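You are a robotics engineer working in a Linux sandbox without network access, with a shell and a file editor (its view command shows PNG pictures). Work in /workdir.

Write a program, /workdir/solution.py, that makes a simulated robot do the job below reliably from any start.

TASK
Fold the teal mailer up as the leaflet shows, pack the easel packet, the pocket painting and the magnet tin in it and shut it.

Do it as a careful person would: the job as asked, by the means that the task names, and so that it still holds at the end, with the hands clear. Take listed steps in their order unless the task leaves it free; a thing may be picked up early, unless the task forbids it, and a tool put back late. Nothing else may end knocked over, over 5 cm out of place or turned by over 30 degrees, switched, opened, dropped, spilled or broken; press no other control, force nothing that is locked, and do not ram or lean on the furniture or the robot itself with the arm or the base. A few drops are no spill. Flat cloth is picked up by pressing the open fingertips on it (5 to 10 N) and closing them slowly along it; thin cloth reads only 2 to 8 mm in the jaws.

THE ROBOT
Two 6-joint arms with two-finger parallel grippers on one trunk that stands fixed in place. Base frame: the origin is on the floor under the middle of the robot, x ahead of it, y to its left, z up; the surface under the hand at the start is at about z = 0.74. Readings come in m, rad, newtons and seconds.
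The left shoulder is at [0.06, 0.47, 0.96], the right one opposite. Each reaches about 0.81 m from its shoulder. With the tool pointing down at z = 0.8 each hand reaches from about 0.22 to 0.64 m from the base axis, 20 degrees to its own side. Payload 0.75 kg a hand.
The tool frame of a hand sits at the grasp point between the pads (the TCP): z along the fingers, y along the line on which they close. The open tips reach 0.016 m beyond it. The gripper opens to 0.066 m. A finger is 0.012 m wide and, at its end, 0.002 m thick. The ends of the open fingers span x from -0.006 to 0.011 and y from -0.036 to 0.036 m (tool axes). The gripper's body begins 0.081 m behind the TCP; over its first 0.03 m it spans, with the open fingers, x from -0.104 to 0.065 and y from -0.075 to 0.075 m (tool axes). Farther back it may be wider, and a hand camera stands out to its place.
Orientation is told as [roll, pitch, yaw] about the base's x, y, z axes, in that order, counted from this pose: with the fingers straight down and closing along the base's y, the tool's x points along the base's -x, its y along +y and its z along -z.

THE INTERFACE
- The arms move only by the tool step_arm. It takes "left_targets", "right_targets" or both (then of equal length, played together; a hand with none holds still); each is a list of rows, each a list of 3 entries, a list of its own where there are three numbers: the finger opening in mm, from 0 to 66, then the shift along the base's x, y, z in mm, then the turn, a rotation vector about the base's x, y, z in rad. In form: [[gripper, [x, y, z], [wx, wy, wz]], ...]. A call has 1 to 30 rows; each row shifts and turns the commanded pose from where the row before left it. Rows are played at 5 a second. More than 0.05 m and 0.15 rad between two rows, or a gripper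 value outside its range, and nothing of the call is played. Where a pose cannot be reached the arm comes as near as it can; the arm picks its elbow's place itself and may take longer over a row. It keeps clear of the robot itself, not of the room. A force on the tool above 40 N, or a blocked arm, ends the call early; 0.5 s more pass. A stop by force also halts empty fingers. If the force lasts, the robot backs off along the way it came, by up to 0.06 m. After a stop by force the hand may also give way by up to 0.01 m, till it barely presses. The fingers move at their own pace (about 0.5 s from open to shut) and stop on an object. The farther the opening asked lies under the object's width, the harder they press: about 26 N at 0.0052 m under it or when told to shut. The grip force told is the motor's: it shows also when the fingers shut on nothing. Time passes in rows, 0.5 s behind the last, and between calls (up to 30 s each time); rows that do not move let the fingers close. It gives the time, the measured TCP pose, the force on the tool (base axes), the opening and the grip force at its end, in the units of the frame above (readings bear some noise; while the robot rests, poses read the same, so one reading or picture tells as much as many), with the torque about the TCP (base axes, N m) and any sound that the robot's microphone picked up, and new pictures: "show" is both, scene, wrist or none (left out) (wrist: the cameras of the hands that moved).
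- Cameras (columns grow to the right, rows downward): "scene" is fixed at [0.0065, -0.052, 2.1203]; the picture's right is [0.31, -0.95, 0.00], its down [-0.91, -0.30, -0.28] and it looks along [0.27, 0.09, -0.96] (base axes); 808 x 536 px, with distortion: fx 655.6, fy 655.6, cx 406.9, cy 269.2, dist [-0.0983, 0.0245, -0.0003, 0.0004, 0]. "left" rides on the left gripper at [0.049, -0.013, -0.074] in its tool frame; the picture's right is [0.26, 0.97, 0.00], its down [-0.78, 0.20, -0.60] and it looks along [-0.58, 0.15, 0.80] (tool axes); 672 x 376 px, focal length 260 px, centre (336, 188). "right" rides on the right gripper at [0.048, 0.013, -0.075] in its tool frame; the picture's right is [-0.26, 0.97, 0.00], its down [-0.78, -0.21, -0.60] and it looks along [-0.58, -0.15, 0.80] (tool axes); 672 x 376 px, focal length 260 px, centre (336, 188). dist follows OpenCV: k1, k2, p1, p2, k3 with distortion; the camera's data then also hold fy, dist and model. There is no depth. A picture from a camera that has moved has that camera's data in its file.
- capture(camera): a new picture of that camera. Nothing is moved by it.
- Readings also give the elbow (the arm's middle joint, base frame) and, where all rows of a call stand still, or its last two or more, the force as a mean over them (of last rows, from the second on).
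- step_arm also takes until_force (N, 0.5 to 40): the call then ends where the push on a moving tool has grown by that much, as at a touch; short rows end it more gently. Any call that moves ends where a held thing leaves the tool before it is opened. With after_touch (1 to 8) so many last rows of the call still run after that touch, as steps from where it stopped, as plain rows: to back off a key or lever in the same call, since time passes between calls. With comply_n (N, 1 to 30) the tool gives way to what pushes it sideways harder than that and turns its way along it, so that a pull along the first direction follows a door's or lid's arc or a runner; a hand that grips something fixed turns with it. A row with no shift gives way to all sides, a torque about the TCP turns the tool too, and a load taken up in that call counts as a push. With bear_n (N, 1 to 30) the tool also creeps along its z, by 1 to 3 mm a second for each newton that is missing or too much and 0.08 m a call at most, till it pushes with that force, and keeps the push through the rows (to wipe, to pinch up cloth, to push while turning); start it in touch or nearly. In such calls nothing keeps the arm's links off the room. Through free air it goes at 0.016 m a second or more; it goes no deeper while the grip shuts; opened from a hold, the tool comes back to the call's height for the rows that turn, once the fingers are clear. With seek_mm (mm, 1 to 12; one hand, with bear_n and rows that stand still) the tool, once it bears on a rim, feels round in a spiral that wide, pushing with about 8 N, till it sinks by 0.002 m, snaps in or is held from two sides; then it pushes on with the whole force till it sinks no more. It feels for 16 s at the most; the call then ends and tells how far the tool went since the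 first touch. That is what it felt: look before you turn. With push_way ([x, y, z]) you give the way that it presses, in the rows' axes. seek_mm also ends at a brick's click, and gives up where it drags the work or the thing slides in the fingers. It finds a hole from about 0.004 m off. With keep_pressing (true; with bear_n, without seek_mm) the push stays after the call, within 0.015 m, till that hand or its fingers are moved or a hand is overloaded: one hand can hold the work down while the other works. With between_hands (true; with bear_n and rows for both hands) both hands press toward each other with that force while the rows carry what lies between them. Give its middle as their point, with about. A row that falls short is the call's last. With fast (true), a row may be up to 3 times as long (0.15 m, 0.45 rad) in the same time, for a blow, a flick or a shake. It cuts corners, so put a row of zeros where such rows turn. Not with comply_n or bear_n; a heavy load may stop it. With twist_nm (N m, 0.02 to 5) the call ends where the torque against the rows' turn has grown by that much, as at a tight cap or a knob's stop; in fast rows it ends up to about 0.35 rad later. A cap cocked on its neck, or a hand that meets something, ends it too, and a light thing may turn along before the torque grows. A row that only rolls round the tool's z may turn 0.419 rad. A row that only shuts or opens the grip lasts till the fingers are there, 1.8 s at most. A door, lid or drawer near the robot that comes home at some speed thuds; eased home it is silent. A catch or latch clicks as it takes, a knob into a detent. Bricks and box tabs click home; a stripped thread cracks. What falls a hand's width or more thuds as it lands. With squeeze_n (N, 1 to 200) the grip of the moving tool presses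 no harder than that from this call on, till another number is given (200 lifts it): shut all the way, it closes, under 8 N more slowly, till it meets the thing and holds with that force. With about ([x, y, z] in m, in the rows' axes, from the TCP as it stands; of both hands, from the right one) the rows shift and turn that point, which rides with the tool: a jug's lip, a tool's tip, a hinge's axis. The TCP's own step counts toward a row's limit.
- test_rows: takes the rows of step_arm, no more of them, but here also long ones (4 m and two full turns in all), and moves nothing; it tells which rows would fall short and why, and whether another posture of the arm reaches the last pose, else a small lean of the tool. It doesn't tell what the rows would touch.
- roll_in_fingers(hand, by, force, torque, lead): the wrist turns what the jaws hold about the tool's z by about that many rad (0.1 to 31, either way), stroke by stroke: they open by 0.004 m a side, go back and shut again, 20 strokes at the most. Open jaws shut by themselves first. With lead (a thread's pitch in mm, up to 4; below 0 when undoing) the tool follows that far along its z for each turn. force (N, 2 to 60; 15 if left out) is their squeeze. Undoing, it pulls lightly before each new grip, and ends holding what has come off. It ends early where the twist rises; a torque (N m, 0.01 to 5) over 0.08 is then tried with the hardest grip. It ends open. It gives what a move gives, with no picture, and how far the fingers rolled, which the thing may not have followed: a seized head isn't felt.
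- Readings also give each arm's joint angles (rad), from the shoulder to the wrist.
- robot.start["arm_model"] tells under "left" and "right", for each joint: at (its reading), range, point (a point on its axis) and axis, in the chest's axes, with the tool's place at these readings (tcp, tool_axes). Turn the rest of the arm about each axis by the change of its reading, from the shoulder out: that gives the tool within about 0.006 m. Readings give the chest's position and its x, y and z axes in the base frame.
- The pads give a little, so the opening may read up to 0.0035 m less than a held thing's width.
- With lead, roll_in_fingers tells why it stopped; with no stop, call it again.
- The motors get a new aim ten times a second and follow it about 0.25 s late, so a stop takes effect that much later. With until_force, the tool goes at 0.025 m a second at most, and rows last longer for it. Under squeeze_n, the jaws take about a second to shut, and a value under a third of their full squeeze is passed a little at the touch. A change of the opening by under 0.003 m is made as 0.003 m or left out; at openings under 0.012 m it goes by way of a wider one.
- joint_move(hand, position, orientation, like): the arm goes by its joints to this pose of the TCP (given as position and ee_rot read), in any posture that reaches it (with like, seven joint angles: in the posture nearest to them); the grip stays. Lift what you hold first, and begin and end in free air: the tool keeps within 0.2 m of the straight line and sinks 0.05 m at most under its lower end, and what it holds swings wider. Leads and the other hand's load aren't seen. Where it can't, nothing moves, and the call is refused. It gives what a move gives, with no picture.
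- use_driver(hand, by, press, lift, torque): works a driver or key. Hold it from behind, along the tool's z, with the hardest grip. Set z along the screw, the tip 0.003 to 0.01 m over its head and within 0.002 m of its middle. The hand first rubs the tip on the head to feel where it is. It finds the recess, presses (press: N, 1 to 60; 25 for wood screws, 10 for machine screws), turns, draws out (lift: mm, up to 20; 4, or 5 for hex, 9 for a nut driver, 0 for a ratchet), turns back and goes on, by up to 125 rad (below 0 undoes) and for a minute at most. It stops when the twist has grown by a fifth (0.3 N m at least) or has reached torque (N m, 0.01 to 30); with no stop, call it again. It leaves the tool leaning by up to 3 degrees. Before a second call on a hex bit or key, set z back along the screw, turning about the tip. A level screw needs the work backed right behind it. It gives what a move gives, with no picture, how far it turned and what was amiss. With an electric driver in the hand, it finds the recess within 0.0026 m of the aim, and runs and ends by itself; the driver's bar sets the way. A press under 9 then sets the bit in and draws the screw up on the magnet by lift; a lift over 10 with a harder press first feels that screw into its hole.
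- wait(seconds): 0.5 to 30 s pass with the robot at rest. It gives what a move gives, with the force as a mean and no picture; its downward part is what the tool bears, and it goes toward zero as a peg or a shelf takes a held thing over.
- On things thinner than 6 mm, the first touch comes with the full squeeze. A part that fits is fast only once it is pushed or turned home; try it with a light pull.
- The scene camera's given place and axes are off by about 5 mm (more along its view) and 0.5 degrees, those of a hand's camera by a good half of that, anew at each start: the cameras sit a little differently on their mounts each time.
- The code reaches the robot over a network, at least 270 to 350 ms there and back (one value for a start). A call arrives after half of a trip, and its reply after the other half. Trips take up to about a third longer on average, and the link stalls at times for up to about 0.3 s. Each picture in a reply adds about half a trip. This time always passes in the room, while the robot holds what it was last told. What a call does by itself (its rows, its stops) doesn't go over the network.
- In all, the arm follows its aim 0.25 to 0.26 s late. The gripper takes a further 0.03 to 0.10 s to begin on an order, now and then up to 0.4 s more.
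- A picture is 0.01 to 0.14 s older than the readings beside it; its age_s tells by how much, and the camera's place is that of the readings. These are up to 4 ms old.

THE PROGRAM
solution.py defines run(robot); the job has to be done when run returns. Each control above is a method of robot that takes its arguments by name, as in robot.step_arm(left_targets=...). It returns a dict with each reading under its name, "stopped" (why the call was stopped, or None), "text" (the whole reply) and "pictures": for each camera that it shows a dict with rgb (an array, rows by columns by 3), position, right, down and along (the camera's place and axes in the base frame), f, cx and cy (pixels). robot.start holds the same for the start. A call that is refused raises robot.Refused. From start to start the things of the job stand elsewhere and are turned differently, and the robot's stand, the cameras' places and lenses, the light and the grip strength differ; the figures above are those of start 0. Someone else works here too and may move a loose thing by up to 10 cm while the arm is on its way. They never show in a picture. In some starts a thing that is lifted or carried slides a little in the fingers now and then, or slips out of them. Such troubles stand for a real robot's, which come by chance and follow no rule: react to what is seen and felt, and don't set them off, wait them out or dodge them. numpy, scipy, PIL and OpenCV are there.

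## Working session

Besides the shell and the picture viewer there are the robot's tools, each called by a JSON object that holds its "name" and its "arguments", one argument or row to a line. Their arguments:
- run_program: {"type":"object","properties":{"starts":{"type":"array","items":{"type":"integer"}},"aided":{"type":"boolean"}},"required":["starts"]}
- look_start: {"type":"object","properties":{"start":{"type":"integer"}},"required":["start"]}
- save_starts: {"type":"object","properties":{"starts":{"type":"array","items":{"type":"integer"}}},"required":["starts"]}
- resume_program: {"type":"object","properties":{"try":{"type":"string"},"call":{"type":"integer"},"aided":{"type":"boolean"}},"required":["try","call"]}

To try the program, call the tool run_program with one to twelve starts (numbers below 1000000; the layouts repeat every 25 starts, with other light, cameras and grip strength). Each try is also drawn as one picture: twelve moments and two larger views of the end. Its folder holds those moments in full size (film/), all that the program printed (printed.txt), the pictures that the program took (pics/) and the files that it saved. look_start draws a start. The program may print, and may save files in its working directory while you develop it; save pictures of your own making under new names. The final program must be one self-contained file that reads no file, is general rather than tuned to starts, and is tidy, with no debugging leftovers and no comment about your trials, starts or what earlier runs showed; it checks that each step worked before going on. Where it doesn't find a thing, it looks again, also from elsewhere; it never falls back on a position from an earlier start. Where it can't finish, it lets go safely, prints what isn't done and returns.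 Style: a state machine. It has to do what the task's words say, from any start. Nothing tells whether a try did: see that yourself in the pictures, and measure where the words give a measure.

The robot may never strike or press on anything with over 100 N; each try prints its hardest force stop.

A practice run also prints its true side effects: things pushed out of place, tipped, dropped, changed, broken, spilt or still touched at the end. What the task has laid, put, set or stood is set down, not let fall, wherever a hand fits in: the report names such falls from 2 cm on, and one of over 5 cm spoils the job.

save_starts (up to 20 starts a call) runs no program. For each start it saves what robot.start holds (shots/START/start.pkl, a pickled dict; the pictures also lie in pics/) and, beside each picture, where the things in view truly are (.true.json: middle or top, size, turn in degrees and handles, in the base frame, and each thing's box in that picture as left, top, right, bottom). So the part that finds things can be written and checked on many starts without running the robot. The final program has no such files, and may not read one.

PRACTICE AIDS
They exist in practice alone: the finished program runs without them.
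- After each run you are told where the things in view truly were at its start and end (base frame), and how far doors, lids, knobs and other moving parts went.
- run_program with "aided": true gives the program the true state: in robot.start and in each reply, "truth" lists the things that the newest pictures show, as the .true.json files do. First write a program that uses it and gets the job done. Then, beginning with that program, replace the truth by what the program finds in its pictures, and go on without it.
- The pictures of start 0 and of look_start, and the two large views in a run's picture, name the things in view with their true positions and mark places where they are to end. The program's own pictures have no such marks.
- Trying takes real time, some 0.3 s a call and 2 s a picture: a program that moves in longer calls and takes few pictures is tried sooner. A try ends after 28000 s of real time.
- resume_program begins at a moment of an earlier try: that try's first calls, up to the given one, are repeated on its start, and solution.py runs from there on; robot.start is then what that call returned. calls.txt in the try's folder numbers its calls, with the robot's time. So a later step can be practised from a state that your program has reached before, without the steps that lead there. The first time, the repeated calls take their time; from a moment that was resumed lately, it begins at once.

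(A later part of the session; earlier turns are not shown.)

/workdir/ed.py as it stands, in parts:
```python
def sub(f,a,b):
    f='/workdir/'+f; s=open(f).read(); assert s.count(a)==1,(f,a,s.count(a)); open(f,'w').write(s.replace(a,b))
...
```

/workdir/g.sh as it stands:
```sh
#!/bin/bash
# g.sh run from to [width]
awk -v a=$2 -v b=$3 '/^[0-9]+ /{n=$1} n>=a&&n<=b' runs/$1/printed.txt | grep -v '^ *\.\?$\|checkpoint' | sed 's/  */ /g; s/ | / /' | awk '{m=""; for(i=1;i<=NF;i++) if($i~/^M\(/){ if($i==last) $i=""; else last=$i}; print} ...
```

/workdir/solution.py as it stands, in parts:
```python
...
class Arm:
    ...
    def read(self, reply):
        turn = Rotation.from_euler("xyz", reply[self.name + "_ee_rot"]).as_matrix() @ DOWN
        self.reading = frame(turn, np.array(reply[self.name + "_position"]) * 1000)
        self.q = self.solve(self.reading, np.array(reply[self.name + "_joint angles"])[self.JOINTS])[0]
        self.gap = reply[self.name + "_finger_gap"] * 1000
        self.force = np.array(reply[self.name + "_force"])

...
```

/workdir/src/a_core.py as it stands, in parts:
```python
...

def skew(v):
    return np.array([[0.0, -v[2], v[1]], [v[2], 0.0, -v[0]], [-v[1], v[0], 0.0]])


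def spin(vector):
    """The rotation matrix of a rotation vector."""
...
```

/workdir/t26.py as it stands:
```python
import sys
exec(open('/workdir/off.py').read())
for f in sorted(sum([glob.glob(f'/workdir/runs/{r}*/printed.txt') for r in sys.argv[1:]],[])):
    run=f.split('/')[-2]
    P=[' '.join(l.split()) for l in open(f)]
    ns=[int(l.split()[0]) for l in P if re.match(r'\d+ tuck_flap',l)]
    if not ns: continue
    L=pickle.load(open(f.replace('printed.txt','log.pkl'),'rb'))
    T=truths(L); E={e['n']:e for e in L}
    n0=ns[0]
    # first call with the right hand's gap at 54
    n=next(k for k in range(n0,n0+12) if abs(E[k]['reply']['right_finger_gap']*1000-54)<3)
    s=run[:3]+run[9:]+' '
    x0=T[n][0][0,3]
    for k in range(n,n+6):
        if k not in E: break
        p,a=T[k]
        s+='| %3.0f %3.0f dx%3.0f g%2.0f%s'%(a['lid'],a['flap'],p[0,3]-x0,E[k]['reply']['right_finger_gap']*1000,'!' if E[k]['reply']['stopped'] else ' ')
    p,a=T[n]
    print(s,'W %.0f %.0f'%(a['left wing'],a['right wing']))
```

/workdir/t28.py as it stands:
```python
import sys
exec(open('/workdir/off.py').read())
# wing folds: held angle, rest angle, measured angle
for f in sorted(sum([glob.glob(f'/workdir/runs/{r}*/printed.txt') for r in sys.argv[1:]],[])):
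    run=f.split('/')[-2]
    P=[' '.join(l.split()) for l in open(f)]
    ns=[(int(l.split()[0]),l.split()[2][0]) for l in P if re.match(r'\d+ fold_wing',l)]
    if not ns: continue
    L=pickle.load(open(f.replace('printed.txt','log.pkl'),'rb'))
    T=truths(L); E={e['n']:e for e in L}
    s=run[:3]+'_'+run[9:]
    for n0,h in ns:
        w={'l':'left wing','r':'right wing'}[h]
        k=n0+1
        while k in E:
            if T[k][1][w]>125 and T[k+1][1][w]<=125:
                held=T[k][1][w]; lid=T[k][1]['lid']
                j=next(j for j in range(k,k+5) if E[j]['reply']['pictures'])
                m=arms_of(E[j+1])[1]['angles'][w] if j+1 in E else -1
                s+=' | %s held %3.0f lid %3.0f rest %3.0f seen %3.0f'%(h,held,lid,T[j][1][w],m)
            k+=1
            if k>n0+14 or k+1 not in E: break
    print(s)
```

```bash
cd /workdir; ./g.sh 074_start86 392 455 130; python t26.py 074; python t28.py 074
```

```text
393 - l(-11,177,132) e(-1,2,-3) F(0,-1,3) g65.6 M(365,-4)y1 LT=93 RT=92 LO=90 LI=86 LFe=90 LBe=90 RFe=90 RO=90 RI=87 
394 hold_wall r(-45,-179,143) e(0,1,3) F(4,3,0) g65.6 
 see (366,-6)y2 LT=90[93] LI=90[86] 
395 r(-84,32,87) e(1,2,1) F(-2,-5,1) g65.6  F=89
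396 r(-54,50,60) e(1,2,2) F(-3,-4,1) g65.6  B=89
397 r(-53,50,60) e(2,2,2) F(-2,-4,1) g2.4 M(365,-4)y2 
398 r(-52,51,60) e(3,3,2) F(0,-1,14) g2.4 M(365,-4)y1 
399 fold_wing l(-11,178,131) e(-1,3,-4) F(1,0,1) g65.6 
 see (355,-2)y1 Lid=-5[-0] LT=90[93] LI=90[86] 
400 l(70,108,99) e(-3,2,1) F(-5,2,2) g0.0 
401 l(39,47,98) e(-3,0,-3) F(-5,3,2) g0.0  LW=151 Lid=-2
402  LW=153
403 l(32,100,100) e(1,1,-1) F(-5,2,2) g0.0  LW=89
404 l(-41,92,222) e(-1,2,-3) F(-2,4,-1) g65.6 M(366,-4)y1 
 see (363,-2)y-0 Lid=-3 LW=92[89] LT=90[93] LI=90[86] 
405 l(-47,181,136) e(-2,1,-4) F(0,0,3) g65.6 
406 leave_wall r(-51,45,60) e(3,3,2) F(0,-1,1) g2.4 M(366,-3)y1 
407 r(-51,46,60) e(3,3,2) F(-3,-1,0) g66.0 
408 r(-84,29,86) e(1,-1,0) F(4,5,-3) g66.0 
409 r(-47,-179,140) e(0,0,1) F(4,3,0) g66.0 
410 r(-46,-180,142) e(-1,0,2) F(3,3,-1) g66.0 
 see (365,-4)y3 LT=90[93] LI=90[86] 
411 - l(-45,181,139) e(0,1,-1) F(3,-3,-1) g65.6 
412 r(-12,-173,133) e(-2,2,-2) F(1,1,2) g66.0  RBe=90
413 hold_wall l(-45,181,139) e(0,1,-1) F(3,-2,-1) g65.6 
 see (367,-4)y1 LT=90[93] LI=90[86] 
414 l(-87,-27,86) e(-2,3,0) F(-2,4,1) g65.6 
415 l(-57,-48,57) e(-2,0,-1) F(-3,5,1) g65.6 
416 l(-57,-49,58) e(-2,-1,0) F(-2,2,2) g2.4 M(366,-4)y1 
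417 l(-57,-49,58) e(-2,-1,0) F(-2,3,9) g2.4 
418 bend_by_flap r(63,-145,226) e(1,-1,1) F(-4,0,2) g50.0 
 see (363,-4)y1 Lid=-4 T=1 
419 r(67,-53,216) e(3,2,0) F(-4,-3,1) g50.0 
420 r(70,-53,217) e(5,2,1) F(-2,-2,2) g2.0  Lid=-4
421 r(17,-53,168) e(-3,2,3) F(-6,-5,6) g2.0  TILT1 F=91 T=103 Lid=-0
422 M(366,-3)y1 TILT1 
423 r(26,-53,198) e(1,2,0) F(0,-1,0) g1.6 M(367,-3)y1 T=59 
424 r(27,-53,200) e(2,2,2) F(1,0,-4) g29.6 
425 r(-12,-174,138) e(-2,1,3) F(3,2,-3) g65.6 
 see (363,-10)y1 Lid=1 T=64 
426 fold_wing r(-11,-173,138) e(-1,2,3) F(3,1,-3) g65.6 
 see (364,-7)y1 Lid=-2 
427 r(72,-102,103) e(-1,4,5) F(-5,-3,2) g0.0 
428 r(41,-45,100) e(1,2,0) F(-4,-4,2) g0.0  RW=156 Lid=-2
429  RW=158
430 r(32,-97,102) e(2,2,2) F(-5,-2,1) g0.0  RW=92
431 r(-38,-89,225) e(2,1,0) F(-1,-4,-1) g66.0 
 see (368,-7)y3 Lid=-3 RW=93 
432 r(-47,-180,137) e(-2,0,-3) F(0,0,2) g66.0 
433 leave_wall l(-57,-45,58) e(0,-1,0) F(0,0,2) g2.4 M(368,-4)y1 
434 l(-57,-46,58) e(0,-2,0) F(1,-2,1) g65.6 
435 l(-84,-29,83) e(1,1,-3) F(3,-5,-3) g65.6 
436 l(-48,182,139) e(-2,2,1) F(3,-4,-1) g65.6 
437 l(-46,183,140) e(-1,3,0) F(3,-4,0) g65.6 
 see (368,-5)y1 LT=90[93] LI=90[86] 
438 - r(-46,-181,141) e(-1,-1,1) F(3,3,0) g66.0 
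-- shut_lid
439 tuck_flap l(76,47,29) e(-2,-1,1) F(-6,3,3) g0.0 
440 l(53,49,28) e(1,1,0) F(-5,3,2) g0.0 M(367,-4)y2 
441 r(-37,-90,225) e(3,0,0) F(-3,-4,0) g66.0 
 see (369,-6)y2 Lid=-2 T=58 LT=90[93] LI=90[86] 
442 r(53,9,210) e(1,0,1) F(-1,1,3) g54.0 
443 r(-14,11,111) e(-1,3,2) F(0,2,4) g54.0 M(367,-5)y2 T=118 Lid=41 B=91 
444 r(-17,12,101) e(0,3,6) F(0,0,6) g54.4 M(367,-5)y3 Lid=49 
445 r(-15,14,97) e(-1,5,10) F(-4,-6,7) g54.4 M(368,-4)y3 T=116 Lid=55 
446 r(-23,13,90) e(2,5,9) F(-3,-4,4) g64.0 M(367,-5)y3 Lid=69 T=105 F=89 
447 r(-27,10,78) e(-1,2,0) F(-2,-3,5) g63.6 M(366,-7)y3 Lid=91 T=88 
448 l(-36,179,141) e(2,0,2) F(0,0,-3) g66.0 
449 l(-44,180,142) e(1,0,2) F(0,1,-3) g66.0 
450 r(-24,10,150) e(3,0,0) F(0,1,-2) g63.6 
451 look_at_lid r(-30,-178,135) e(-2,0,-3) F(-1,0,1) g63.6 
452 r(-39,-171,79) e(-1,-1,-1) F(1,0,1) g63.6 
 see (363,-10)y3 Lid=92 LT=90[93] 
453 r(-43,-177,144) e(2,3,4) F(4,3,-2) g63.6 
454 press_lid r(-40,-4,122) e(0,1,1) F(-2,-6,0) g63.6 
455 r(-40,-5,70) e(0,0,-1) F(3,4,18) g63.6 
07486 |  -1  60 dx  0 g54 |  41 118 dx  0 g54 |  49 118 dx  0 g54 |  55 116 dx  1 g54 |  69 105 dx  0 g64 |  91  88 dx -1 g64  W 89 92
074_86 | l held 153 lid  -2 rest  89 seen  92 | r held 158 lid  -2 rest  92 seen  93
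```

```bash
cd /workdir && python build.py && wc solution.py && python - <<'EOF'
import ast,re
s=open('solution.py').read(); t=ast.parse(s)
defs=set()
for n in ast.walk(t):
    if isinstance(n,(ast.FunctionDef,ast.ClassDef)): defs.add(n.name)
    if isinstance(n,ast.Attribute) and isinstance(n.ctx,ast.Store): defs.add(n.attr)
    if isinstance(n,ast.alias): defs.add(n.asname or n.name)
for n in t.body:
    if isinstance(n,ast.Assign):
        for m in ast.walk(n):
            if isinstance(m,ast.Name) and isinstance(m.ctx,ast.Store): defs.add(m.id)
print('once:',[d for d in defs if len(re.findall(r'\b'+d+r'\b',s))<2])
for f in ast.walk(t):
    if isinstance(f,ast.FunctionDef):
        st={m.id for m in ast.walk(f) if isinstance(m,ast.Name) and isinstance(m.ctx,ast.Store)}|{a.arg for a in f.args.args}
        ld={m.id for m in ast.walk(f) if isinstance(m,ast.Name) and isinstance(m.ctx,ast.Load)}
        if st-ld-{'_','self'}: print(f.name,st-ld-{'_','self'})
print(max(map(len,s.splitlines())), sum(len(l)>130 for l in s.splitlines()))
print([l for l in s.splitlines() if '#' in l or 'print(' in l])
EOF
cat src/c_vision.py src/c_wares.py
```

```text
 1974 10994 92643 solution.py
once: ['run', 'skew']
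145 11
['# ---------------------------------------------------------------- geometry', '# -------------------------------------------------------------------- arms', "# A place for the tool's point `at`, the tool's turn, the finger gap and the force to exert.", '# ------------------------------------------------------------------ mailer', '# ----------------------------------------------------------------- cameras', '# ------------------------------------------------- tracking the folded card', '# ------------------------------------------------------- finding the things', '# ------------------------------------------------------------------- hands', '# ----------------------------------------------------------------- folding', '# --------------------------------------------------------------------- lid', '# ----------------------------------------------------------------- packing', '# --------------------------------------------------------------------- job', '    # ---- helpers', '    # ---- states', '    # ---- after trouble', '                print(f"The {hand.arm.name} hand could not draw back: {trouble}.")', '# Each state, with the creases that it moves.', '            print(f"Trouble in the step \'{step.__doc__}\': {trouble}.")', '    print("Not done: " + "; ".join(undone) + "." if undone else "The mailer is folded, packed and shut.")']


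# ----------------------------------------------------------------- cameras

class View:
    """A picture of a hand's camera, with the arm's state when it was taken."""

    def __init__(self, picture, arm):
        self.arm, self.q, self.gap = arm, arm.q, arm.gap
        self.rgb, self.f = picture["rgb"], picture["f"]
        self.centre = np.array([picture["cx"], picture["cy"]]) - 0.5
        axes = spin(spin_of(np.array([picture[key] for key in ("right", "down", "along")]).T))
        self.mount = inverse(arm.reading) @ frame(axes, np.array(picture["position"]) * 1000)

    def pose(self, errors=None):
        errors = self.arm.errors if errors is None else errors
        return self.arm.true_pose(self.q, errors) @ self.mount @ nudge(errors[12:])

    def pixels(self, points):
        """The pixels of points that are given in the camera's frame."""
        return points[..., :2] / np.maximum(points[..., 2:], 1.0) * self.f + self.centre

    def smooth(self):
        return cv2.GaussianBlur(self.rgb.astype(np.float32), (0, 0), 0.7)


def sample(image, pixels):
    pixels = np.clip(pixels, -9, 9999).astype(np.float32)
    return cv2.remap(image, pixels[..., 0], pixels[..., 1], cv2.INTER_LINEAR)


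def is_teal(rgb):
    red, green, blue = rgb[..., 0], rgb[..., 1], rgb[..., 2]
    return np.minimum(green, blue * 1.25) - red > 0.09 * (red + green + blue + 15)


def is_wood(rgb):
    red, green, blue = rgb[..., 0], rgb[..., 1], rgb[..., 2]
    return (red - blue > 0.07 * (red + green + blue + 15)) & (red > 55)


def is_bare(rgb):
    """Wood, cut card or anything else that is light and plainly not the mailer's face."""
    return is_wood(rgb) | ((rgb[..., 0] > 120) & (rgb[..., 0] > 0.85 * rgb[..., 1]))


def blank_edges(step=3.0):
    """Points along the flat blank's outline and its outward normals there."""
    points, normals = [], []
    for a, b in zip(BLANK, np.roll(BLANK, -1, 0)):
        length, along = np.linalg.norm(b - a), unit(b - a)
        for distance in np.arange(2.5, length - 2.5, step) if length > 8 else ():
            points.append(a + along * distance)
            normals.append((along[1], -along[0], 0))
    return np.array(points), np.array(normals)


def search_blank(view):
    """Where the flat blank roughly lies in a view, by trying all places and turns."""
    cell, corner = 5.0, np.array([-200.0, -700.0])
    x, y = np.meshgrid(np.arange(240) * cell + corner[0], np.arange(280) * cell + corner[1], indexing="ij")
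    rgb = sample(view.smooth(), view.pixels(carry(inverse(view.pose()), np.dstack([x, y, 0 * x + BOARD_Z]))))
    votes = is_teal(rgb).astype(np.float32) - is_wood(rgb)
    best = (0.0, None)
    for yaw in range(-30, 31, 2):
        shape = np.zeros((131, 131), np.float32)
        outline = BLANK @ rz(yaw)[:2, :2].T / cell + 65
        cv2.fillPoly(shape, [np.round(outline[:, ::-1] * 16).astype(np.int32)], 1.0, shift=4)
        _, score, _, (column, row) = cv2.minMaxLoc(cv2.matchTemplate(votes, shape / shape.sum(), cv2.TM_CCORR))
        if score > best[0]:
            best = (score, frame(rz(yaw), [*(corner + cell * (np.array([row, column]) + 65)), BOARD_Z]))
    return best[1] if best[0] > 0.15 else None


def fit_blank(view, guess):
    """The camera's pose in the flat blank's frame and a weight matrix for it, or None."""
    points, normals = blank_edges()
    image, camera = view.smooth(), inverse(guess) @ view.pose()
    for reach in (20, 14, 8, 4, 3):
        facing = ((camera[:2, 3] - points) * normals[:, :2]).sum(1) > 0
        edge = np.c_[points, np.where(facing, 0, CARD)]
        seen = carry(inverse(camera), edge)
        pixels = view.pixels(seen)
        along = unit(view.pixels(carry(inverse(camera), edge + np.cross([0, 0, 0.1], normals))) - pixels)
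        across = np.c_[-along[:, 1], along[:, 0]]
        offsets = np.arange(-reach - 5, reach + 5.1, 0.5)
        rgb = sample(image, pixels[:, None] + across[:, None] * offsets[:, None])
        teal, wood, slope = is_teal(rgb), is_wood(rgb), np.gradient(rgb[..., 0], axis=1)
        score = slope[:, 10:-10] * (teal[:, :-20] | teal[:, 5:-15]) * (wood[:, 15:-5] & wood[:, 18:-2])
        found = np.flatnonzero((score.max(1) > 3) & (seen[:, 2] > 30))
        if len(found) < 80:
            return None
        near = score[found].argmax(1)[:, None] + np.arange(7, 14)
        weight = np.maximum(slope[found[:, None], near], 0) ** 2
        hits = pixels[found] + across[found] * ((offsets[near] * weight).sum(1) / weight.sum(1))[:, None]

        def misses(six):
            moved = view.pixels(carry(inverse(nudge(six)), seen[found]))
            return np.r_[((moved - hits) * across[found]).sum(1), six * reach * np.repeat([0.01, 0.035], 3)]

        fit = least_squares(misses, np.zeros(6), loss="cauchy", f_scale=max(0.4, reach / 6), max_nfev=15)
        camera = camera @ nudge(fit.x)
    if np.mean(abs(fit.fun) < 0.6) < 0.75:
        return None
    spread = np.linalg.inv(fit.jac.T @ fit.jac) * 0.25 + np.diag(np.repeat([0.3, 0.1], 3) ** 2)
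    return camera, np.linalg.cholesky(np.linalg.inv(spread)).T


FINGER_EDGES = np.array([[(14.1, 14.7, -12.9), (8.3, 2.1, 16.3)], [(7.4, 0, 16), (-1.4, 0, 16)],
                         [(-1.4, 0, 16), (-18.3, 4.7, -30.3)]])


def fit_fingers(views):
    """A function that tells how badly a camera mount error fits the open fingers' outline."""
    view = views[0]
    image = cv2.GaussianBlur(np.percentile([v.rgb[..., 1] for v in views], 80, axis=0).astype(np.float32), (0, 0), 1)
    runs = np.repeat(FINGER_EDGES[:, 1] - FINGER_EDGES[:, 0], 10, 0)
    points = np.repeat(FINGER_EDGES[:, 0], 10, 0) + runs * np.tile(np.linspace(0.1, 0.9, 10), 3)[:, None]
    points = points + [0, view.gap / 2, 0]
    points, runs = np.r_[points, points * [1, -1, 1]], np.r_[runs, runs * [-1, 1, -1]]

    def project(six, what=points):
        return view.pixels(carry(inverse(view.mount @ nudge(six)), what))

    def misses(six):
        return ((project(six) - hits) * across).sum(1)

    shift = np.zeros(3)
    for reach in (25, 16, 8, 4, 3):
        six = np.r_[shift, 0, 0, 0]
        along = unit(project(six, points + runs * 0.01) - project(six))
        across, offsets = np.c_[-along[:, 1], along[:, 0]], np.arange(-reach, reach, 0.25)
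        slope = np.gradient(np.log(sample(image, project(six)[:, None] + across[:, None] * offsets[:, None]) + 60), axis=1)
        hits = project(six) + across * offsets[slope.argmax(1)][:, None]
        shift = least_squares(lambda s: misses(np.r_[s, 0, 0, 0]), shift, loss="cauchy", f_scale=reach / 4).x
    return misses


def calibrate(fits, pose):
    """Fit both arms' errors and the blank's pose to views, each with what fit_blank found in it."""
    arms = {view.arm.side: view.arm for view in fits}
    fingers = {side: fit_fingers([view for view in fits if view.arm is arm]) for side, arm in arms.items()}
    spread = np.array([0.7, 0.4, 0.4, 2, 2, 4, 2, 2, 2, 0.25, 0.25, 0.25, 3, 3, 3, 0.25, 0.25, 0.25])

    def unpack(x):
        return pose @ nudge([x[0], x[1], 0, 0, 0, x[2]]), dict(zip(arms, x[3:].reshape(-1, 18) * spread))

    def misses(x):
        blank, errors = unpack(x)
        parts = [share * weight @ nudge_of(inverse(blank @ camera) @ view.pose(errors[view.arm.side]))
                 for share, (view, (camera, weight)) in zip(trust, fits.items())]
        return np.concatenate(parts + [fingers[side](errors[side][12:]) * 0.3 for side in arms] + [x[3:]])

    x, trust = np.zeros(3 + 18 * len(arms)), np.ones(len(fits))
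    for _ in range(3):
        fit = least_squares(misses, x, x_scale=100.0, max_nfev=4)
        x, off = fit.x, np.linalg.norm(fit.fun[:6 * len(trust)].reshape(-1, 6), axis=1) / trust
        trust = np.minimum(1.0, 6.0 / off)
    blank, errors = unpack(x)
    for side, arm in arms.items():
        arm.errors = errors[side]
    return blank, np.median(off)


# ------------------------------------------------- tracking the folded card

def map_panels():
    """An image of the flat blank, 2 pixels a mm, that holds each panel's number."""
    image = np.full((1300, 1300), -1, np.float32)
    for index, panel in enumerate(PANELS.values()):
        cv2.fillPoly(image, [np.round((panel.outline * 2 + 650) * 16).astype(np.int32)], index, shift=4)
    return image


def trace_rims(step=4.0):
    """Points round each panel: its number, the point, the outward normal and whether the card is cut there."""
    rims = []
    for index, (name, panel) in enumerate(PANELS.items()):
        joined = [i for i, other in enumerate(PANELS) if other == panel.parent or PANELS[other].parent == name]
        for a, b in zip(panel.outline, np.roll(panel.outline, -1, 0)):
            length, along = np.linalg.norm(b - a), unit(b - a)
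            for distance in np.arange(2.5, length - 2, step):
                point, normal = a + along * distance, np.array([along[1], -along[0]])
                column, row = ((point + normal) * 2 + 650.5).astype(int)
                cut = PANEL_MAP[row, column] not in joined
                rims.append((index, [*(point + normal * (0 if cut else 1)), 0], [*normal, 0], cut))
    return [np.array(column) for column in zip(*rims)]


def hangs_on(name, other):
    return name is not None and (name == other or hangs_on(PANELS[name].parent, other))


PANEL_MAP = map_panels()
RIMS = trace_rims()
CREASES = list(PANELS)[1:]
LID = list(PANELS).index("lid")
CORNERS = [np.array(column) for column in zip(*[(index, (*corner, CARD / 2, 1)) for index, panel in enumerate(PANELS.values())
                                                for corner in panel.outline])]
MOVED_BY = np.array([[hangs_on(name, crease) for crease in CREASES] for name in PANELS])


class Sight:
    """Compares a view with the mailer's model."""

    def __init__(self, view):
        self.view, self.camera, self.image = view, view.pose(), view.smooth()
        self.votes = is_teal(self.image).astype(np.float32) - is_bare(self.image)
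        self.plain = abs(cv2.blur(self.votes, (5, 5))) > 0.9

    def pixels(self, points):
        return self.view.pixels(carry(inverse(self.camera), points))

    def first_card(self, poses, points):
        """How far beyond each point the ray to it first meets a panel."""
        eye = self.camera[:3, 3]
        starts = np.einsum("pj,pjk->pk", eye - poses[:, :3, 3], poses[:, :3, :3])[:, None]
        rays = unit(points - eye) @ poses[:, :3, :3]
        reach = (CARD * (starts[..., 2] > 0) - starts[..., 2]) / (rays[..., 2] + 1e-9)
        met = (starts + rays * reach[..., None])[..., :2] * 2 + 650.5
        column, row = np.moveaxis(np.clip(met, 0, 1299).astype(int), -1, 0)
        inside = (PANEL_MAP[row, column] == np.arange(len(poses))[:, None]) & (reach > 0)
        return np.where(inside, reach, np.inf).min(0) - np.linalg.norm(points - eye, axis=1)

    def edges(self, poses, reach):
        """The rim points where teal should end: panel, point, direction across and offset found (or nan)."""
        index, points, normals, cut = (np.concatenate([column, column]) for column in RIMS)
        turns, face = poses[index, :3, :3], np.repeat([1, -1], len(index) // 2)[:, None]
        points = np.einsum("nij,nj->ni", turns, points + (face > 0) * [0, 0, CARD]) + poses[index, :3, 3]
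        normals, faces = np.einsum("nij,nj->ni", turns, normals), turns[:, :, 2] * face
        sight, runs, pixels = unit(self.camera[:3, 3] - points), np.cross(faces, normals), self.pixels(points)
        strip = cut & ((sight * normals).sum(1) > 0.45)
        keep = np.flatnonzero((strip | ((sight * faces).sum(1) > 0)) & (abs(pixels - self.view.centre) < self.view.centre - 4).all(1))
        outward = 4 * unit(np.cross(runs, sight))[keep]
        keep = keep[(self.first_card(poses, points[keep]) > -2) & np.isfinite(self.first_card(poses, points[keep] - outward))
                    & (strip[keep] | np.isinf(self.first_card(poses, points[keep] + outward)))]
        if not len(keep):
            return index[keep], points[keep], pixels[keep], np.zeros(0)
        along = unit(self.pixels(points + 0.1 * runs) - pixels)[keep]
        across = np.c_[-along[:, 1], along[:, 0]]
        return index[keep], points[keep], across, teal_ends(self.image, pixels[keep], across, reach)

    def cover(self, poses, shrink=1):
        """How well the panels cover what is teal and leave the wood free; the lid's outside may have any colour."""
        votes = self.votes[::shrink, ::shrink]
        shape = np.zeros(votes.shape, np.uint8)
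        corners = self.pixels(np.einsum("nij,nj->ni", poses[CORNERS[0], :3], CORNERS[1])) / shrink
        outlines = np.split(np.clip(corners, -9999, 9999).round().astype(np.int32), np.flatnonzero(np.diff(CORNERS[0])) + 1)
        for outline in outlines:
            cv2.fillPoly(shape, [outline], 1)
        if (self.camera[:3, 3] - poses[LID, :3, 3]) @ poses[LID, :3, 2] < 0:
            cv2.fillPoly(shape, [outlines[LID]], 2)
        return (votes[shape == 1].sum() + (votes[shape == 2] > 0).sum()) * shrink ** 2

    def tally(self, poses):
        """How many stretches of the panels' edges are found, and how many are plainly missing."""
        _, points, _, offsets = self.edges(poses, 3)
        cells, found = self.pixels(points).astype(int), np.isfinite(offsets)
        missing = ~found & self.plain[cells[:, 1], cells[:, 0]]
        return [len(np.unique(cells[which] // 5 @ [1, 1000])) for which in (found, missing)]

    def score(self, poses):
        found, missing = self.tally(poses)
        return self.cover(poses) / 30 + found - missing

    def misfit(self, poses):
        """The share of the mailer's contour that is plainly not within 7 mm of where it should be."""
        index, points, normals, _ = RIMS
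        points = np.einsum("nij,nj->ni", poses[index, :3, :3], points) + poses[index, :3, 3]
        runs = np.einsum("nij,nj->ni", poses[index, :3, :3], np.cross([0, 0, 1], normals))
        aside = 7 * unit(np.cross(runs, self.camera[:3, 3] - points))
        pairs = np.array([points + aside, points - aside])
        card = np.array([np.isfinite(self.first_card(poses, half)) for half in pairs])
        seen = sample(self.votes * self.plain, self.pixels(pairs))
        agrees = (seen * np.where(card, 1, -1))[:, card[0] != card[1]]
        wrong, right = (agrees.min(0) < -0.9).sum(), (agrees.min(0) > 0.9).sum()
        return (wrong + 1) / (wrong + right + 1)

    def equations(self, poses, reach):
        """The edges' offsets, and how they change with the mailer's x, y, yaw and crease angles."""
        index, points, across, offsets = self.edges(poses, reach)
        found = np.isfinite(offsets)
        index, points, across = index[found], points[found], across[found]
        moves = [np.tile(axis, (len(points), 1)) for axis in poses[0, :3, :2].T]
        moves.append(np.radians(np.cross([0, 0, 1], points - poses[0, :3, 3])))
        for k, (pose, crease) in enumerate(zip(poses[1:], CREASES)):
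            axis, pivot = pose[:3, :2] @ PANELS[crease].axis, carry(pose, [*PANELS[crease].pivot, CARD / 2])
            moves.append(np.radians(np.cross(axis, points - pivot)) * MOVED_BY[index, k, None])
        return ((self.pixels(points + 0.1 * np.array(moves)) - self.pixels(points)) * across).sum(2).T * 10, offsets[found]


def teal_ends(image, pixels, across, reach):
    """How far from each pixel teal turns into wood or cut card, or nan."""
    offsets = np.arange(-reach - 3, reach + 3.1, 0.5)
    rgb = sample(image, pixels[:, None] + across[:, None] * offsets[:, None])
    slope = np.gradient(rgb[..., 0] - 0.35 * rgb[..., 1], axis=1)
    teal, bare = is_teal(rgb), is_bare(rgb)
    score = slope[:, 6:-6] * (teal[:, :-12] | teal[:, 2:-10]) * (bare[:, 8:-4] | bare[:, 11:-1])
    near = score.argmax(1)[:, None] + np.arange(3, 10)
    weight = np.maximum(np.take_along_axis(slope, near, 1), 1e-3) ** 2
    return np.where(score.max(1) > 2, (offsets[near] * weight).sum(1) / weight.sum(1), np.nan)


def stacked(pose, angles):
    return np.array(list(panel_poses(pose, angles).values()))


def track(sights, pose, angles, doubt):
    """Fit the mailer's pose and crease angles; doubt holds how far off "pose" (mm) and each crease may be."""
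    spread = np.array([doubt["pose"], doubt["pose"], doubt["pose"] / 3] + [doubt[crease] for crease in CREASES])

    def state(change):
        return (pose @ nudge([*change[:2], 0, 0, 0, change[2]]),
                {crease: angles[crease] + step for crease, step in zip(CREASES, change[3:])})

    def merit(change):
        return sum(sight.score(stacked(*state(change))) for sight in sights) - 2 * ((change / spread) ** 2).sum()

    def refined(change):
        for reach in (8, 5, 3):
            poses = stacked(*state(change))
            jac, offsets = map(np.concatenate, zip(*[sight.equations(poses, reach) for sight in sights]))
            step = np.zeros(len(change))
            for _ in range(5):
                weighted = jac.T * 0.2 / (1 + ((offsets - jac @ step) / (reach / 3)) ** 2)
                step = np.linalg.solve(weighted @ jac + np.diag(spread ** -2.0), weighted @ offsets - change / spread ** 2)
            change = change + step
        return change

    best, strides = np.zeros(len(spread)), np.repeat([1.5, 0.5, 2.5], [2, 1, len(CREASES)])
    for scale in (2.5, 1.0):
        for k in np.flatnonzero(spread > 2 * strides):
            count = int(scale * spread[k] / strides[k])
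            best = max(best + np.outer(np.arange(-count, count + 1) * strides[k], np.eye(len(best))[k]), key=merit)
        finer = refined(best)
        best = finer if merit(finer) > merit(best) - 20 else best
    return state(best)


def search_mailer(sights, pose, angles):
    """Where the mailer stands if it has been moved, by trying all places and turns round its last pose."""
    shape = stacked(np.eye(4), angles)
    for reach, stride, shrink in ((126, 18, 6), (18, 6, 3), (6, 3, 2)):
        shifts = np.arange(-reach, reach + 1, stride)
        trials = [pose @ frame(rz(yaw), (x, y, 0)) for yaw in shifts[abs(shifts) < 99] / 2 for x in shifts for y in shifts]
        pose = max(trials, key=lambda trial: sum(sight.cover(trial @ shape, shrink) for sight in sights))
    return pose


# ------------------------------------------------------- finding the things

THICK = 16.0
Thing = namedtuple("Thing", "name length width sure fair trait points pattern")


def gaudiness(rgb):
    """Thin light lines, green and blue."""
    red, green, blue = np.moveaxis(rgb, -1, 0)
    ground = cv2.morphologyEx(red.copy(), cv2.MORPH_OPEN, np.ones((9, 9), np.uint8))
    pairs = ((red, ground), (green, np.maximum(red, blue)), (blue, np.maximum(red, green)))
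    return np.dstack([np.maximum(a - b, 0) / (a + 30) for a, b in pairs])


def pinkness(rgb):
    """Pink, or the white of a glare on it."""
    red, green, blue = rgb[..., :1], rgb[..., 1:2], rgb[..., 2:]
    pink = np.minimum(red - green - 15, 3 * (blue - green) + 25) / (red + 30) * 4
    glare = np.minimum((np.minimum(red, blue) - 185) / 30, (np.minimum(red, blue) - green + 8) / 12)
    return np.clip(np.maximum(pink, glare), 0, 1)


def inkiness(rgb):
    """Dark print on the colour of wood, and that colour."""
    ground = cv2.morphologyEx(np.ascontiguousarray(rgb), cv2.MORPH_CLOSE, np.ones((11, 11), np.uint8))
    wood = is_wood(ground).astype(np.float32)
    return np.dstack([np.log((ground[..., 0] + 30) / (rgb[..., 0] + 30)) * wood, 0.6 * wood])


def soft(image):
    return np.atleast_3d(cv2.GaussianBlur(image, (0, 0), 1.4))


def describe(name, length, width, sure, fair, trait, ground, marks, margin=-1.0):
    """A thing by the look of its top: marks are (left, right, bottom, top, colour, stencil) on a ground colour.

    A sure likeness tells the thing anywhere; a fair one will do at the very pose where it is expected.
    """
    face = np.full((240, 240, 3), ground, np.float32)
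    for left, right, bottom, top, ink, stencil in marks:
        patch = face[int(120 - 2 * top):int(120 - 2 * bottom), int(120 + 2 * left):int(120 + 2 * right)]
        patch += (ink - patch) * cv2.resize(stencil, patch.shape[1::-1], interpolation=cv2.INTER_AREA)[..., None]
    x, y = np.meshgrid(*[np.arange(-size / 2 - margin, size / 2 + margin + 0.1) for size in (length, width)])
    pattern = soft(trait(sample(cv2.GaussianBlur(face, (0, 0), 1.6), np.dstack([119.5 + 2 * x, 119.5 - 2 * y]))))
    return Thing(name, length, width, sure, fair, trait, np.dstack([x, y, 0 * x]), pattern)


def lettering(text):
    ink = cv2.putText(np.zeros((160, 900), np.uint8), text, (20, 110), cv2.FONT_HERSHEY_SIMPLEX, 4, 1, 16)
    x, y, width, height = cv2.boundingRect(ink)
    return ink[y:y + height, x:x + width].astype(np.float32)


SOLID = np.ones((1, 1), np.float32)
DISC = cv2.circle(np.zeros((201, 201), np.float32), (100, 100), 100, 1, -1)
TIN = describe("magnet tin", 54, 54, 0.75, 0.6, pinkness, (150, 150, 150), [(-24, 24, -24, 24, (240, 100, 160), DISC)], 5)
PAINTING = describe("pocket painting", 76, 51, 0.62, 0.4, gaudiness, (40, 110, 110), [
    (-1, 38, 9, 25.5, (50, 120, 40), SOLID), (-38, -1, -25.5, -9, (35, 65, 130), SOLID), (-38, 38, -9.5, 9.5, (150, 115, 100), SOLID),
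    (-38, 38, -7, 7, (30, 33, 42), SOLID), (-38, 38, -2, 2, (170, 155, 40), SOLID)], 5)
EASEL = describe("easel packet", 100, 40, 0.75, 0.65, inkiness, (205, 170, 115), [
    *[(left, left + width, -0.5, 10, (70, 55, 35), lettering(letter)) for letter, left, width in zip(
        "MINIEASEL", (-41, -29, -25, -14, -6.5, 2, 13, 23, 33), (10.5, 2, 9.5, 2.5, 8, 10.5, 9, 8.5, 8))],
    (-19.5, 19.5, -14.5, -6.5, (70, 55, 35), lettering("Pyojinmu"))])
THINGS = [PAINTING, TIN, EASEL]

FINGER = np.array([(x, y, z) for z, xs, ys in ((17, (-3, 9), (-1, 3)), (-29, (-20, 19), (3, 21)), (-50, (-28, 29), (5, 27)))
                   for x in xs for y in ys], float)


def unhidden(view):
    """The view's picture with a fourth channel that is 1 where the hand's fingers leave it free."""
    free = np.ones(view.rgb.shape[:2], np.float32)
    for flip in (1, -1):
        corners = view.pixels(carry(inverse(view.pose()) @ view.arm.true_pose(view.q), (FINGER + [0, view.gap / 2, 0]) * [1, flip, 1]))
        cv2.fillConvexPoly(free, cv2.convexHull(corners.astype(np.int32)), 0)
    return np.dstack([view.smooth(), free])


def agreement(product, seen, known, share):
    """A correlation from sums of products and squares, lessened by a wrong contrast or if only a share is in sight."""
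    return product / np.sqrt((0.9 * seen + 0.1 * known) * (0.1 * seen + 0.9 * known) + 1e-6) * np.interp(share, [0.25, 0.4, 0.7], [0, 0.8, 1])


def traits_at(thing, view, image, points):
    """The thing's trait on a 1 mm grid of points in the camera's frame, and which of them are in sight."""
    seen = sample(image, view.pixels(points))
    return soft(thing.trait(seen[..., :3])), soft(seen[..., 3])[..., 0] > 0.97


def likeness(thing, view, image, pose):
    """How well the picture fits the thing's top at a pose in the camera's frame."""
    values, free = traits_at(thing, view, image, carry(pose, thing.points))
    if free.mean() < 0.3:
        return 0.0
    a, b = (values[free] - values[free].mean(0) for values in (values, thing.pattern))
    return agreement((a * b).sum(), (a * a).sum(), (b * b).sum(), free.mean())


def find_thing(thing, view, plane, reach):
    """The likeness and the pose of the thing's top where it fits best, within reach of a plane's origin."""
    image, plane_seen, cells = unhidden(view), inverse(view.pose()) @ plane, int(reach / 2) + 28
    x, y = np.meshgrid(*[np.arange(-2 * cells, 2 * cells + 1.0)] * 2)
    values, free = traits_at(thing, view, image, carry(plane_seen, np.dstack([x, y, 0 * x])))
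    free = free[::2, ::2].astype(np.float32)
    values = values[::2, ::2] * free[..., None]
    squares, trials = (values ** 2).sum(2), []

    def total(layer, kernel):
        return cv2.matchTemplate(np.ascontiguousarray(layer), np.ascontiguousarray(kernel), cv2.TM_CCORR)

    x, y = np.meshgrid(*[np.arange(-56.0, 57, 2)] * 2)
    for yaw in range(0, 360, 360 if thing is TIN else 6):
        spots = (np.dstack([x, y, 0 * x]) @ rz(yaw) - thing.points[0, 0])[..., :2]
        shape = (sample(np.ones(thing.pattern.shape[:2], np.float32), spots) > 0.99).astype(np.float32)
        pattern = np.atleast_3d(sample(thing.pattern - thing.pattern.mean((0, 1)), spots)) * shape[..., None]
        count = total(free, shape) + 1e-3
        a = np.array([total(layer, shape) for layer in np.moveaxis(values, 2, 0)])
        b = np.array([total(free, layer) for layer in np.moveaxis(pattern, 2, 0)])
        spread_a = np.maximum(total(squares, shape) - (a * a).sum(0) / count, 0)
        spread_b = np.maximum(total(free, (pattern ** 2).sum(2)) - (b * b).sum(0) / count, 1)
        product = total(values, pattern) - (a * b).sum(0) / count
        _, best, _, place = cv2.minMaxLoc(agreement(product, spread_a, spread_b, count / shape.sum()))
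        trials.append((best, [*(2.0 * (np.array(place) - cells + 28)), yaw]))

    def misfit(trial):
        return -likeness(thing, view, image, plane_seen @ frame(rz(trial[2]), [*trial[:2], 0]))

    fit = min((minimize(misfit, trial, method="Nelder-Mead",
                        options={"initial_simplex": trial + 1.5 * np.eye(4, 3, -1), "xatol": 0.1, "fatol": 0.01})
               for _, trial in sorted(trials)[-3:]), key=lambda result: result.fun)
    return -fit.fun, plane @ frame(rz(fit.x[2]), [*fit.x[:2], 0])
```

```bash
cd /workdir && grep -c "skew(" dev.py off.py; python - <<'EOF'
exec(open('/workdir/ed.py').read())
sub('src/a_core.py','''def skew(v):
    return np.array([[0.0, -v[2], v[1]], [v[2], 0.0, -v[0]], [-v[1], v[0], 0.0]])


''','')
EOF
python build.py && python -c "import solution" && grep -n "truth\|pickle\|open(" solution.py; rm -rf /tmp/src_ctx12b; cp -r src /tmp/src_ctx12b; tail -12 solution.py
```

```text
dev.py:0
off.py:0
            job.troubles += 1
            if job.troubles == TRIES:
                break
    return [step.__doc__ for step, _ in STATES[state:]]


def run(robot):
    job = Job(robot)
    undone = work(job)
    if undone and job.mailer.pose is not None:
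        job.let_go()
    print("Not done: " + "; ".join(undone) + "." if undone else "The mailer is folded, packed and shut.")
```

{"name": "run_program", "arguments": {
  "starts": [100,101,102,103,104,105,106,107,108,109,110,111]
}}

```text
start 100: the program ran to its end; ended at 1278 s after 472 calls; force stops 0; side effects: none; picture: runs/075_start100/film.png
truly, at the start (base frame, m): teal mailer middle [0.282, 0.1, 0.75], turned -90.0 degrees; easel packet middle [0.411, -0.252, 0.757], turned 24.0 degrees; teal mailer inside top [0.286, 0.1, 0.752], turned -90.0 degrees; pocket painting middle [0.386, 0.446, 0.757], turned -135.0 degrees; magnet tin middle [0.514, 0.294, 0.757], turned -47.0 degrees; teal mailer right outer wall middle [0.282, -0.023, 0.75], turned to 0.0 degrees (shut 90.0, open 0.0); teal mailer right wall top middle [0.282, -0.061, 0.75], turned to -0.0 degrees (shut 90.0, open 0.0); teal mailer right inner wall middle [0.281, -0.098, 0.75], turned to -0.0 degrees (shut 90.0, open 0.0); teal mailer right back ear middle [0.369, -0.01, 0.75], turned to 0.0 degrees (shut 90.0, open 0.0); teal mailer right front ear middle [0.195, -0.009, 0.75], turned to -0.0 degrees (shut 90.0, open 0.0); teal mailer left inner wall middle [0.283, 0.298, 0.75], turned to -0.0 degrees (shut 90.0, open 0.0); teal mailer left back ear middle [0.37, 0.208, 0.75], turned to 0.0 degrees (shut 90.0, open 0.0); teal mailer left wall top middle [0.283, 0.261, 0.75], turned to -0.0 degrees (shut 90.0, open 0.0); teal mailer left lid wing middle [0.458, 0.201, 0.75], turned to 0.0 degrees (shut 90.0, open 0.0); teal mailer left outer wall middle [0.283, 0.223, 0.75], turned to 0.0 degrees (shut 90.0, open 0.0); teal mailer back wall middle [0.371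, 0.099, 0.75], turned to -0.0 degrees (shut 90.0, open 0.0)
truly, at the end (base frame, m): teal mailer right wall top middle [0.377, -0.093, 0.819], turned to 92.6 degrees (shut 90.0, open 0.0); teal mailer left wall top middle [0.369, 0.077, 0.82], turned to 89.3 degrees (shut 90.0, open 0.0); teal mailer right outer wall middle [0.377, -0.097, 0.785], turned to 89.6 degrees (shut 90.0, open 0.0); teal mailer right lid wing middle [0.379, -0.084, 0.792], turned to 93.0 degrees (shut 90.0, open 0.0); teal mailer right inner wall middle [0.377, -0.089, 0.785], turned to 86.8 degrees (shut 90.0, open 0.0); teal mailer left outer wall middle [0.369, 0.08, 0.785], turned to 89.6 degrees (shut 90.0, open 0.0); teal mailer left lid wing middle [0.371, 0.067, 0.792], turned to 94.6 degrees (shut 90.0, open 0.0); teal mailer left inner wall middle [0.369, 0.073, 0.786], turned to 90.1 degrees (shut 90.0, open 0.0); teal mailer lid middle [0.373, -0.008, 0.817], turned to 91.5 degrees (shut 90.0, open 0.0); packing board middle [0.364, 0.099, 0.744], turned -90.0 degrees; teal mailer front wall middle [0.319, -0.011, 0.785], turned to 89.3 degrees (shut 90.0, open 0.0); teal mailer tuck flap middle [0.322, -0.011, 0.784], turned to 88.2 degrees (shut 90.0, open 0.0); teal mailer back wall middle [0.426, -0.006, 0.785], turned to 91.1 degrees (shut 90.0, open 0.0); mailer leaflet middle [0.703, 0.022, 0.873], turned -90.0 degrees
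truly, parts that move: teal mailer right outer wall turns from 90 (shut) to 0 (open) degrees: 0 at the start, 0 to 90.5 on the way, 89.6 at the end; teal mailer right wall top turns from 90 (shut) to 0 (open) degrees: -0 at the start, -0 to 97.9 on the way, 92.6 at the end; teal mailer right inner wall turns from 90 (shut) to 0 (open) degrees: -0 at the start, -0 to 104.6 on the way, 86.8 at the end; teal mailer right back ear turns from 90 (shut) to 0 (open) degrees: 0 at the start, 0 to 158.8 on the way, 89.5 at the end; teal mailer right front ear turns from 90 (shut) to 0 (open) degrees: -0 at the start, -19.6 to 162.5 on the way, 89.5 at the end; teal mailer left inner wall turns from 90 (shut) to 0 (open) degrees: -0 at the start, -0 to 107.5 on the way, 90.1 at the end; teal mailer left back ear turns from 90 (shut) to 0 (open) degrees: 0 at the start, 0 to 158.2 on the way, 89.5 at the end; teal mailer left wall top turns from 90 (shut) to 0 (open) degrees: -0 at the start, -0 to 98.3 on the way, 89.3 at the end
Trouble in the step 'pack the pocket painting, the magnet tin and the easel packet': the magnet tin has moved.
The mailer is folded, packed and shut.

start 101: the program ran to its end; ended at 1154 s after 434 calls; force stops 0; side effects: none; picture: runs/075_start101/film.png
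truly, at the start (base frame, m): teal mailer middle [0.382, 0.135, 0.75], turned -91.0 degrees; easel packet middle [0.504, -0.222, 0.757], turned 175.0 degrees; teal mailer inside top [0.386, 0.135, 0.752], turned -91.0 degrees; pocket painting middle [0.497, 0.423, 0.757], turned -146.0 degrees; magnet tin middle [0.398, 0.412, 0.757], turned -54.0 degrees; teal mailer right wall top middle [0.38, -0.026, 0.75], turned to -0.0 degrees (shut 90.0, open 0.0); teal mailer right inner wall middle [0.379, -0.063, 0.75], turned to -0.0 degrees (shut 90.0, open 0.0); teal mailer right outer wall middle [0.38, 0.012, 0.75], turned to 0.0 degrees (shut 90.0, open 0.0); teal mailer right front ear middle [0.293, 0.027, 0.75], turned to -0.0 degrees (shut 90.0, open 0.0); teal mailer left inner wall middle [0.384, 0.333, 0.75], turned to -0.0 degrees (shut 90.0, open 0.0); teal mailer right back ear middle [0.467, 0.025, 0.75], turned to 0.0 degrees (shut 90.0, open 0.0); teal mailer left wall top middle [0.384, 0.296, 0.75], turned to -0.0 degrees (shut 90.0, open 0.0); teal mailer front wall middle [0.293, 0.136, 0.75], turned to 0.0 degrees (shut 90.0, open 0.0); teal mailer left outer wall middle [0.383, 0.258, 0.75], turned to 0.0 degrees (shut 90.0, open 0.0); teal mailer left back ear middle [0.47, 0.243, 0.75], turned to 0.0 degrees (shut 90.0, open 0.0); teal mailer back wall middle [0.47, 0.134, 0.75], turned to -0.0 degrees (shut 90.0, open 0.0)
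truly, at the end (base frame, m): teal mailer right wall top middle [0.385, -0.096, 0.82], turned to 90.3 degrees (shut 90.0, open 0.0); teal mailer left wall top middle [0.376, 0.074, 0.82], turned to 86.3 degrees (shut 90.0, open 0.0); teal mailer right front ear middle [0.355, -0.097, 0.784], turned to 89.5 degrees (shut 90.0, open 0.0); teal mailer right outer wall middle [0.386, -0.099, 0.785], turned to 89.6 degrees (shut 90.0, open 0.0); teal mailer right lid wing middle [0.387, -0.086, 0.792], turned to 92.5 degrees (shut 90.0, open 0.0); teal mailer left outer wall middle [0.376, 0.078, 0.785], turned to 89.6 degrees (shut 90.0, open 0.0); teal mailer left lid wing middle [0.378, 0.066, 0.792], turned to 90.4 degrees (shut 90.0, open 0.0); teal mailer right inner wall middle [0.385, -0.092, 0.786], turned to 89.1 degrees (shut 90.0, open 0.0); teal mailer left inner wall middle [0.376, 0.07, 0.786], turned to 93.0 degrees (shut 90.0, open 0.0); teal mailer lid middle [0.381, -0.011, 0.817], turned to 91.5 degrees (shut 90.0, open 0.0); teal mailer front wall middle [0.326, -0.014, 0.785], turned to 89.3 degrees (shut 90.0, open 0.0); teal mailer tuck flap middle [0.329, -0.014, 0.784], turned to 88.2 degrees (shut 90.0, open 0.0); packing board middle [0.462, 0.134, 0.744], turned -91.0 degrees; teal mailer back wall middle [0.434, -0.008, 0.785], turned to 91.1 degrees (shut 90.0, open 0.0)
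truly, parts that move: teal mailer right wall top turns from 90 (shut) to 0 (open) degrees: -0 at the start, -0 to 98.8 on the way, 90.3 at the end; teal mailer right inner wall turns from 90 (shut) to 0 (open) degrees: -0 at the start, -0 to 105.7 on the way, 89.1 at the end; teal mailer right outer wall turns from 90 (shut) to 0 (open) degrees: 0 at the start, 0 to 90.8 on the way, 89.6 at the end; teal mailer right front ear turns from 90 (shut) to 0 (open) degrees: -0 at the start, -21.3 to 169.6 on the way, 89.5 at the end; teal mailer left inner wall turns from 90 (shut) to 0 (open) degrees: -0 at the start, -0 to 107.4 on the way, 93 at the end; teal mailer right back ear turns from 90 (shut) to 0 (open) degrees: 0 at the start, 0 to 156.2 on the way, 89.5 at the end; teal mailer left wall top turns from 90 (shut) to 0 (open) degrees: -0 at the start, -0 to 98.2 on the way, 86.3 at the end; teal mailer front wall turns from 90 (shut) to 0 (open) degrees: 0 at the start, 0 to 144.3 on the way, 89.3 at the end
The mailer is folded, packed and shut.

start 102: the program ran to its end; ended at 1190 s after 436 calls; force stops 0; side effects: none; picture: runs/075_start102/film.png
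truly, at the start (base frame, m): teal mailer middle [0.331, 0.046, 0.75], turned -90.0 degrees; easel packet middle [0.449, -0.26, 0.757], turned 28.0 degrees; teal mailer inside top [0.335, 0.046, 0.752], turned -90.0 degrees; pocket painting middle [0.519, 0.377, 0.757], turned -161.0 degrees; magnet tin middle [0.369, 0.356, 0.757], turned 152.0 degrees; teal mailer left inner wall middle [0.332, 0.244, 0.75], turned to -0.0 degrees (shut 90.0, open 0.0); teal mailer left wall top middle [0.332, 0.207, 0.75], turned to -0.0 degrees (shut 90.0, open 0.0); teal mailer left outer wall middle [0.332, 0.169, 0.75], turned to 0.0 degrees (shut 90.0, open 0.0); teal mailer left back ear middle [0.419, 0.155, 0.75], turned to 0.0 degrees (shut 90.0, open 0.0); teal mailer right front ear middle [0.244, -0.062, 0.75], turned to -0.0 degrees (shut 90.0, open 0.0); teal mailer right outer wall middle [0.331, -0.077, 0.75], turned to 0.0 degrees (shut 90.0, open 0.0); teal mailer front wall middle [0.243, 0.047, 0.75], turned to 0.0 degrees (shut 90.0, open 0.0); teal mailer right wall top middle [0.331, -0.114, 0.75], turned to -0.0 degrees (shut 90.0, open 0.0); teal mailer left lid wing middle [0.507, 0.148, 0.75], turned to 0.0 degrees (shut 90.0, open 0.0); teal mailer right inner wall middle [0.331, -0.152, 0.75], turned to -0.0 degrees (shut 90.0, open 0.0); teal mailer left front ear middle [0.245, 0.156, 0.75], turned to -0.0 degrees (shut 90.0, open 0.0)
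truly, at the end (base frame, m): teal mailer right wall top middle [0.382, -0.099, 0.82], turned to 84.8 degrees (shut 90.0, open 0.0); teal mailer left wall top middle [0.363, 0.07, 0.82], turned to 85.7 degrees (shut 90.0, open 0.0); teal mailer right outer wall middle [0.382, -0.102, 0.785], turned to 89.6 degrees (shut 90.0, open 0.0); teal mailer left outer wall middle [0.363, 0.074, 0.785], turned to 89.6 degrees (shut 90.0, open 0.0); teal mailer right lid wing middle [0.383, -0.09, 0.792], turned to 91.4 degrees (shut 90.0, open 0.0); teal mailer left lid wing middle [0.366, 0.062, 0.792], turned to 91.6 degrees (shut 90.0, open 0.0); teal mailer right inner wall middle [0.381, -0.095, 0.786], turned to 94.6 degrees (shut 90.0, open 0.0); teal mailer left inner wall middle [0.364, 0.067, 0.786], turned to 93.6 degrees (shut 90.0, open 0.0); teal mailer lid middle [0.373, -0.014, 0.817], turned to 91.4 degrees (shut 90.0, open 0.0); teal mailer front wall middle [0.319, -0.02, 0.785], turned to 89.3 degrees (shut 90.0, open 0.0); teal mailer tuck flap middle [0.321, -0.02, 0.784], turned to 88.2 degrees (shut 90.0, open 0.0); packing board middle [0.413, 0.046, 0.744], turned -90.0 degrees; teal mailer back wall middle [0.426, -0.009, 0.785], turned to 91.1 degrees (shut 90.0, open 0.0)
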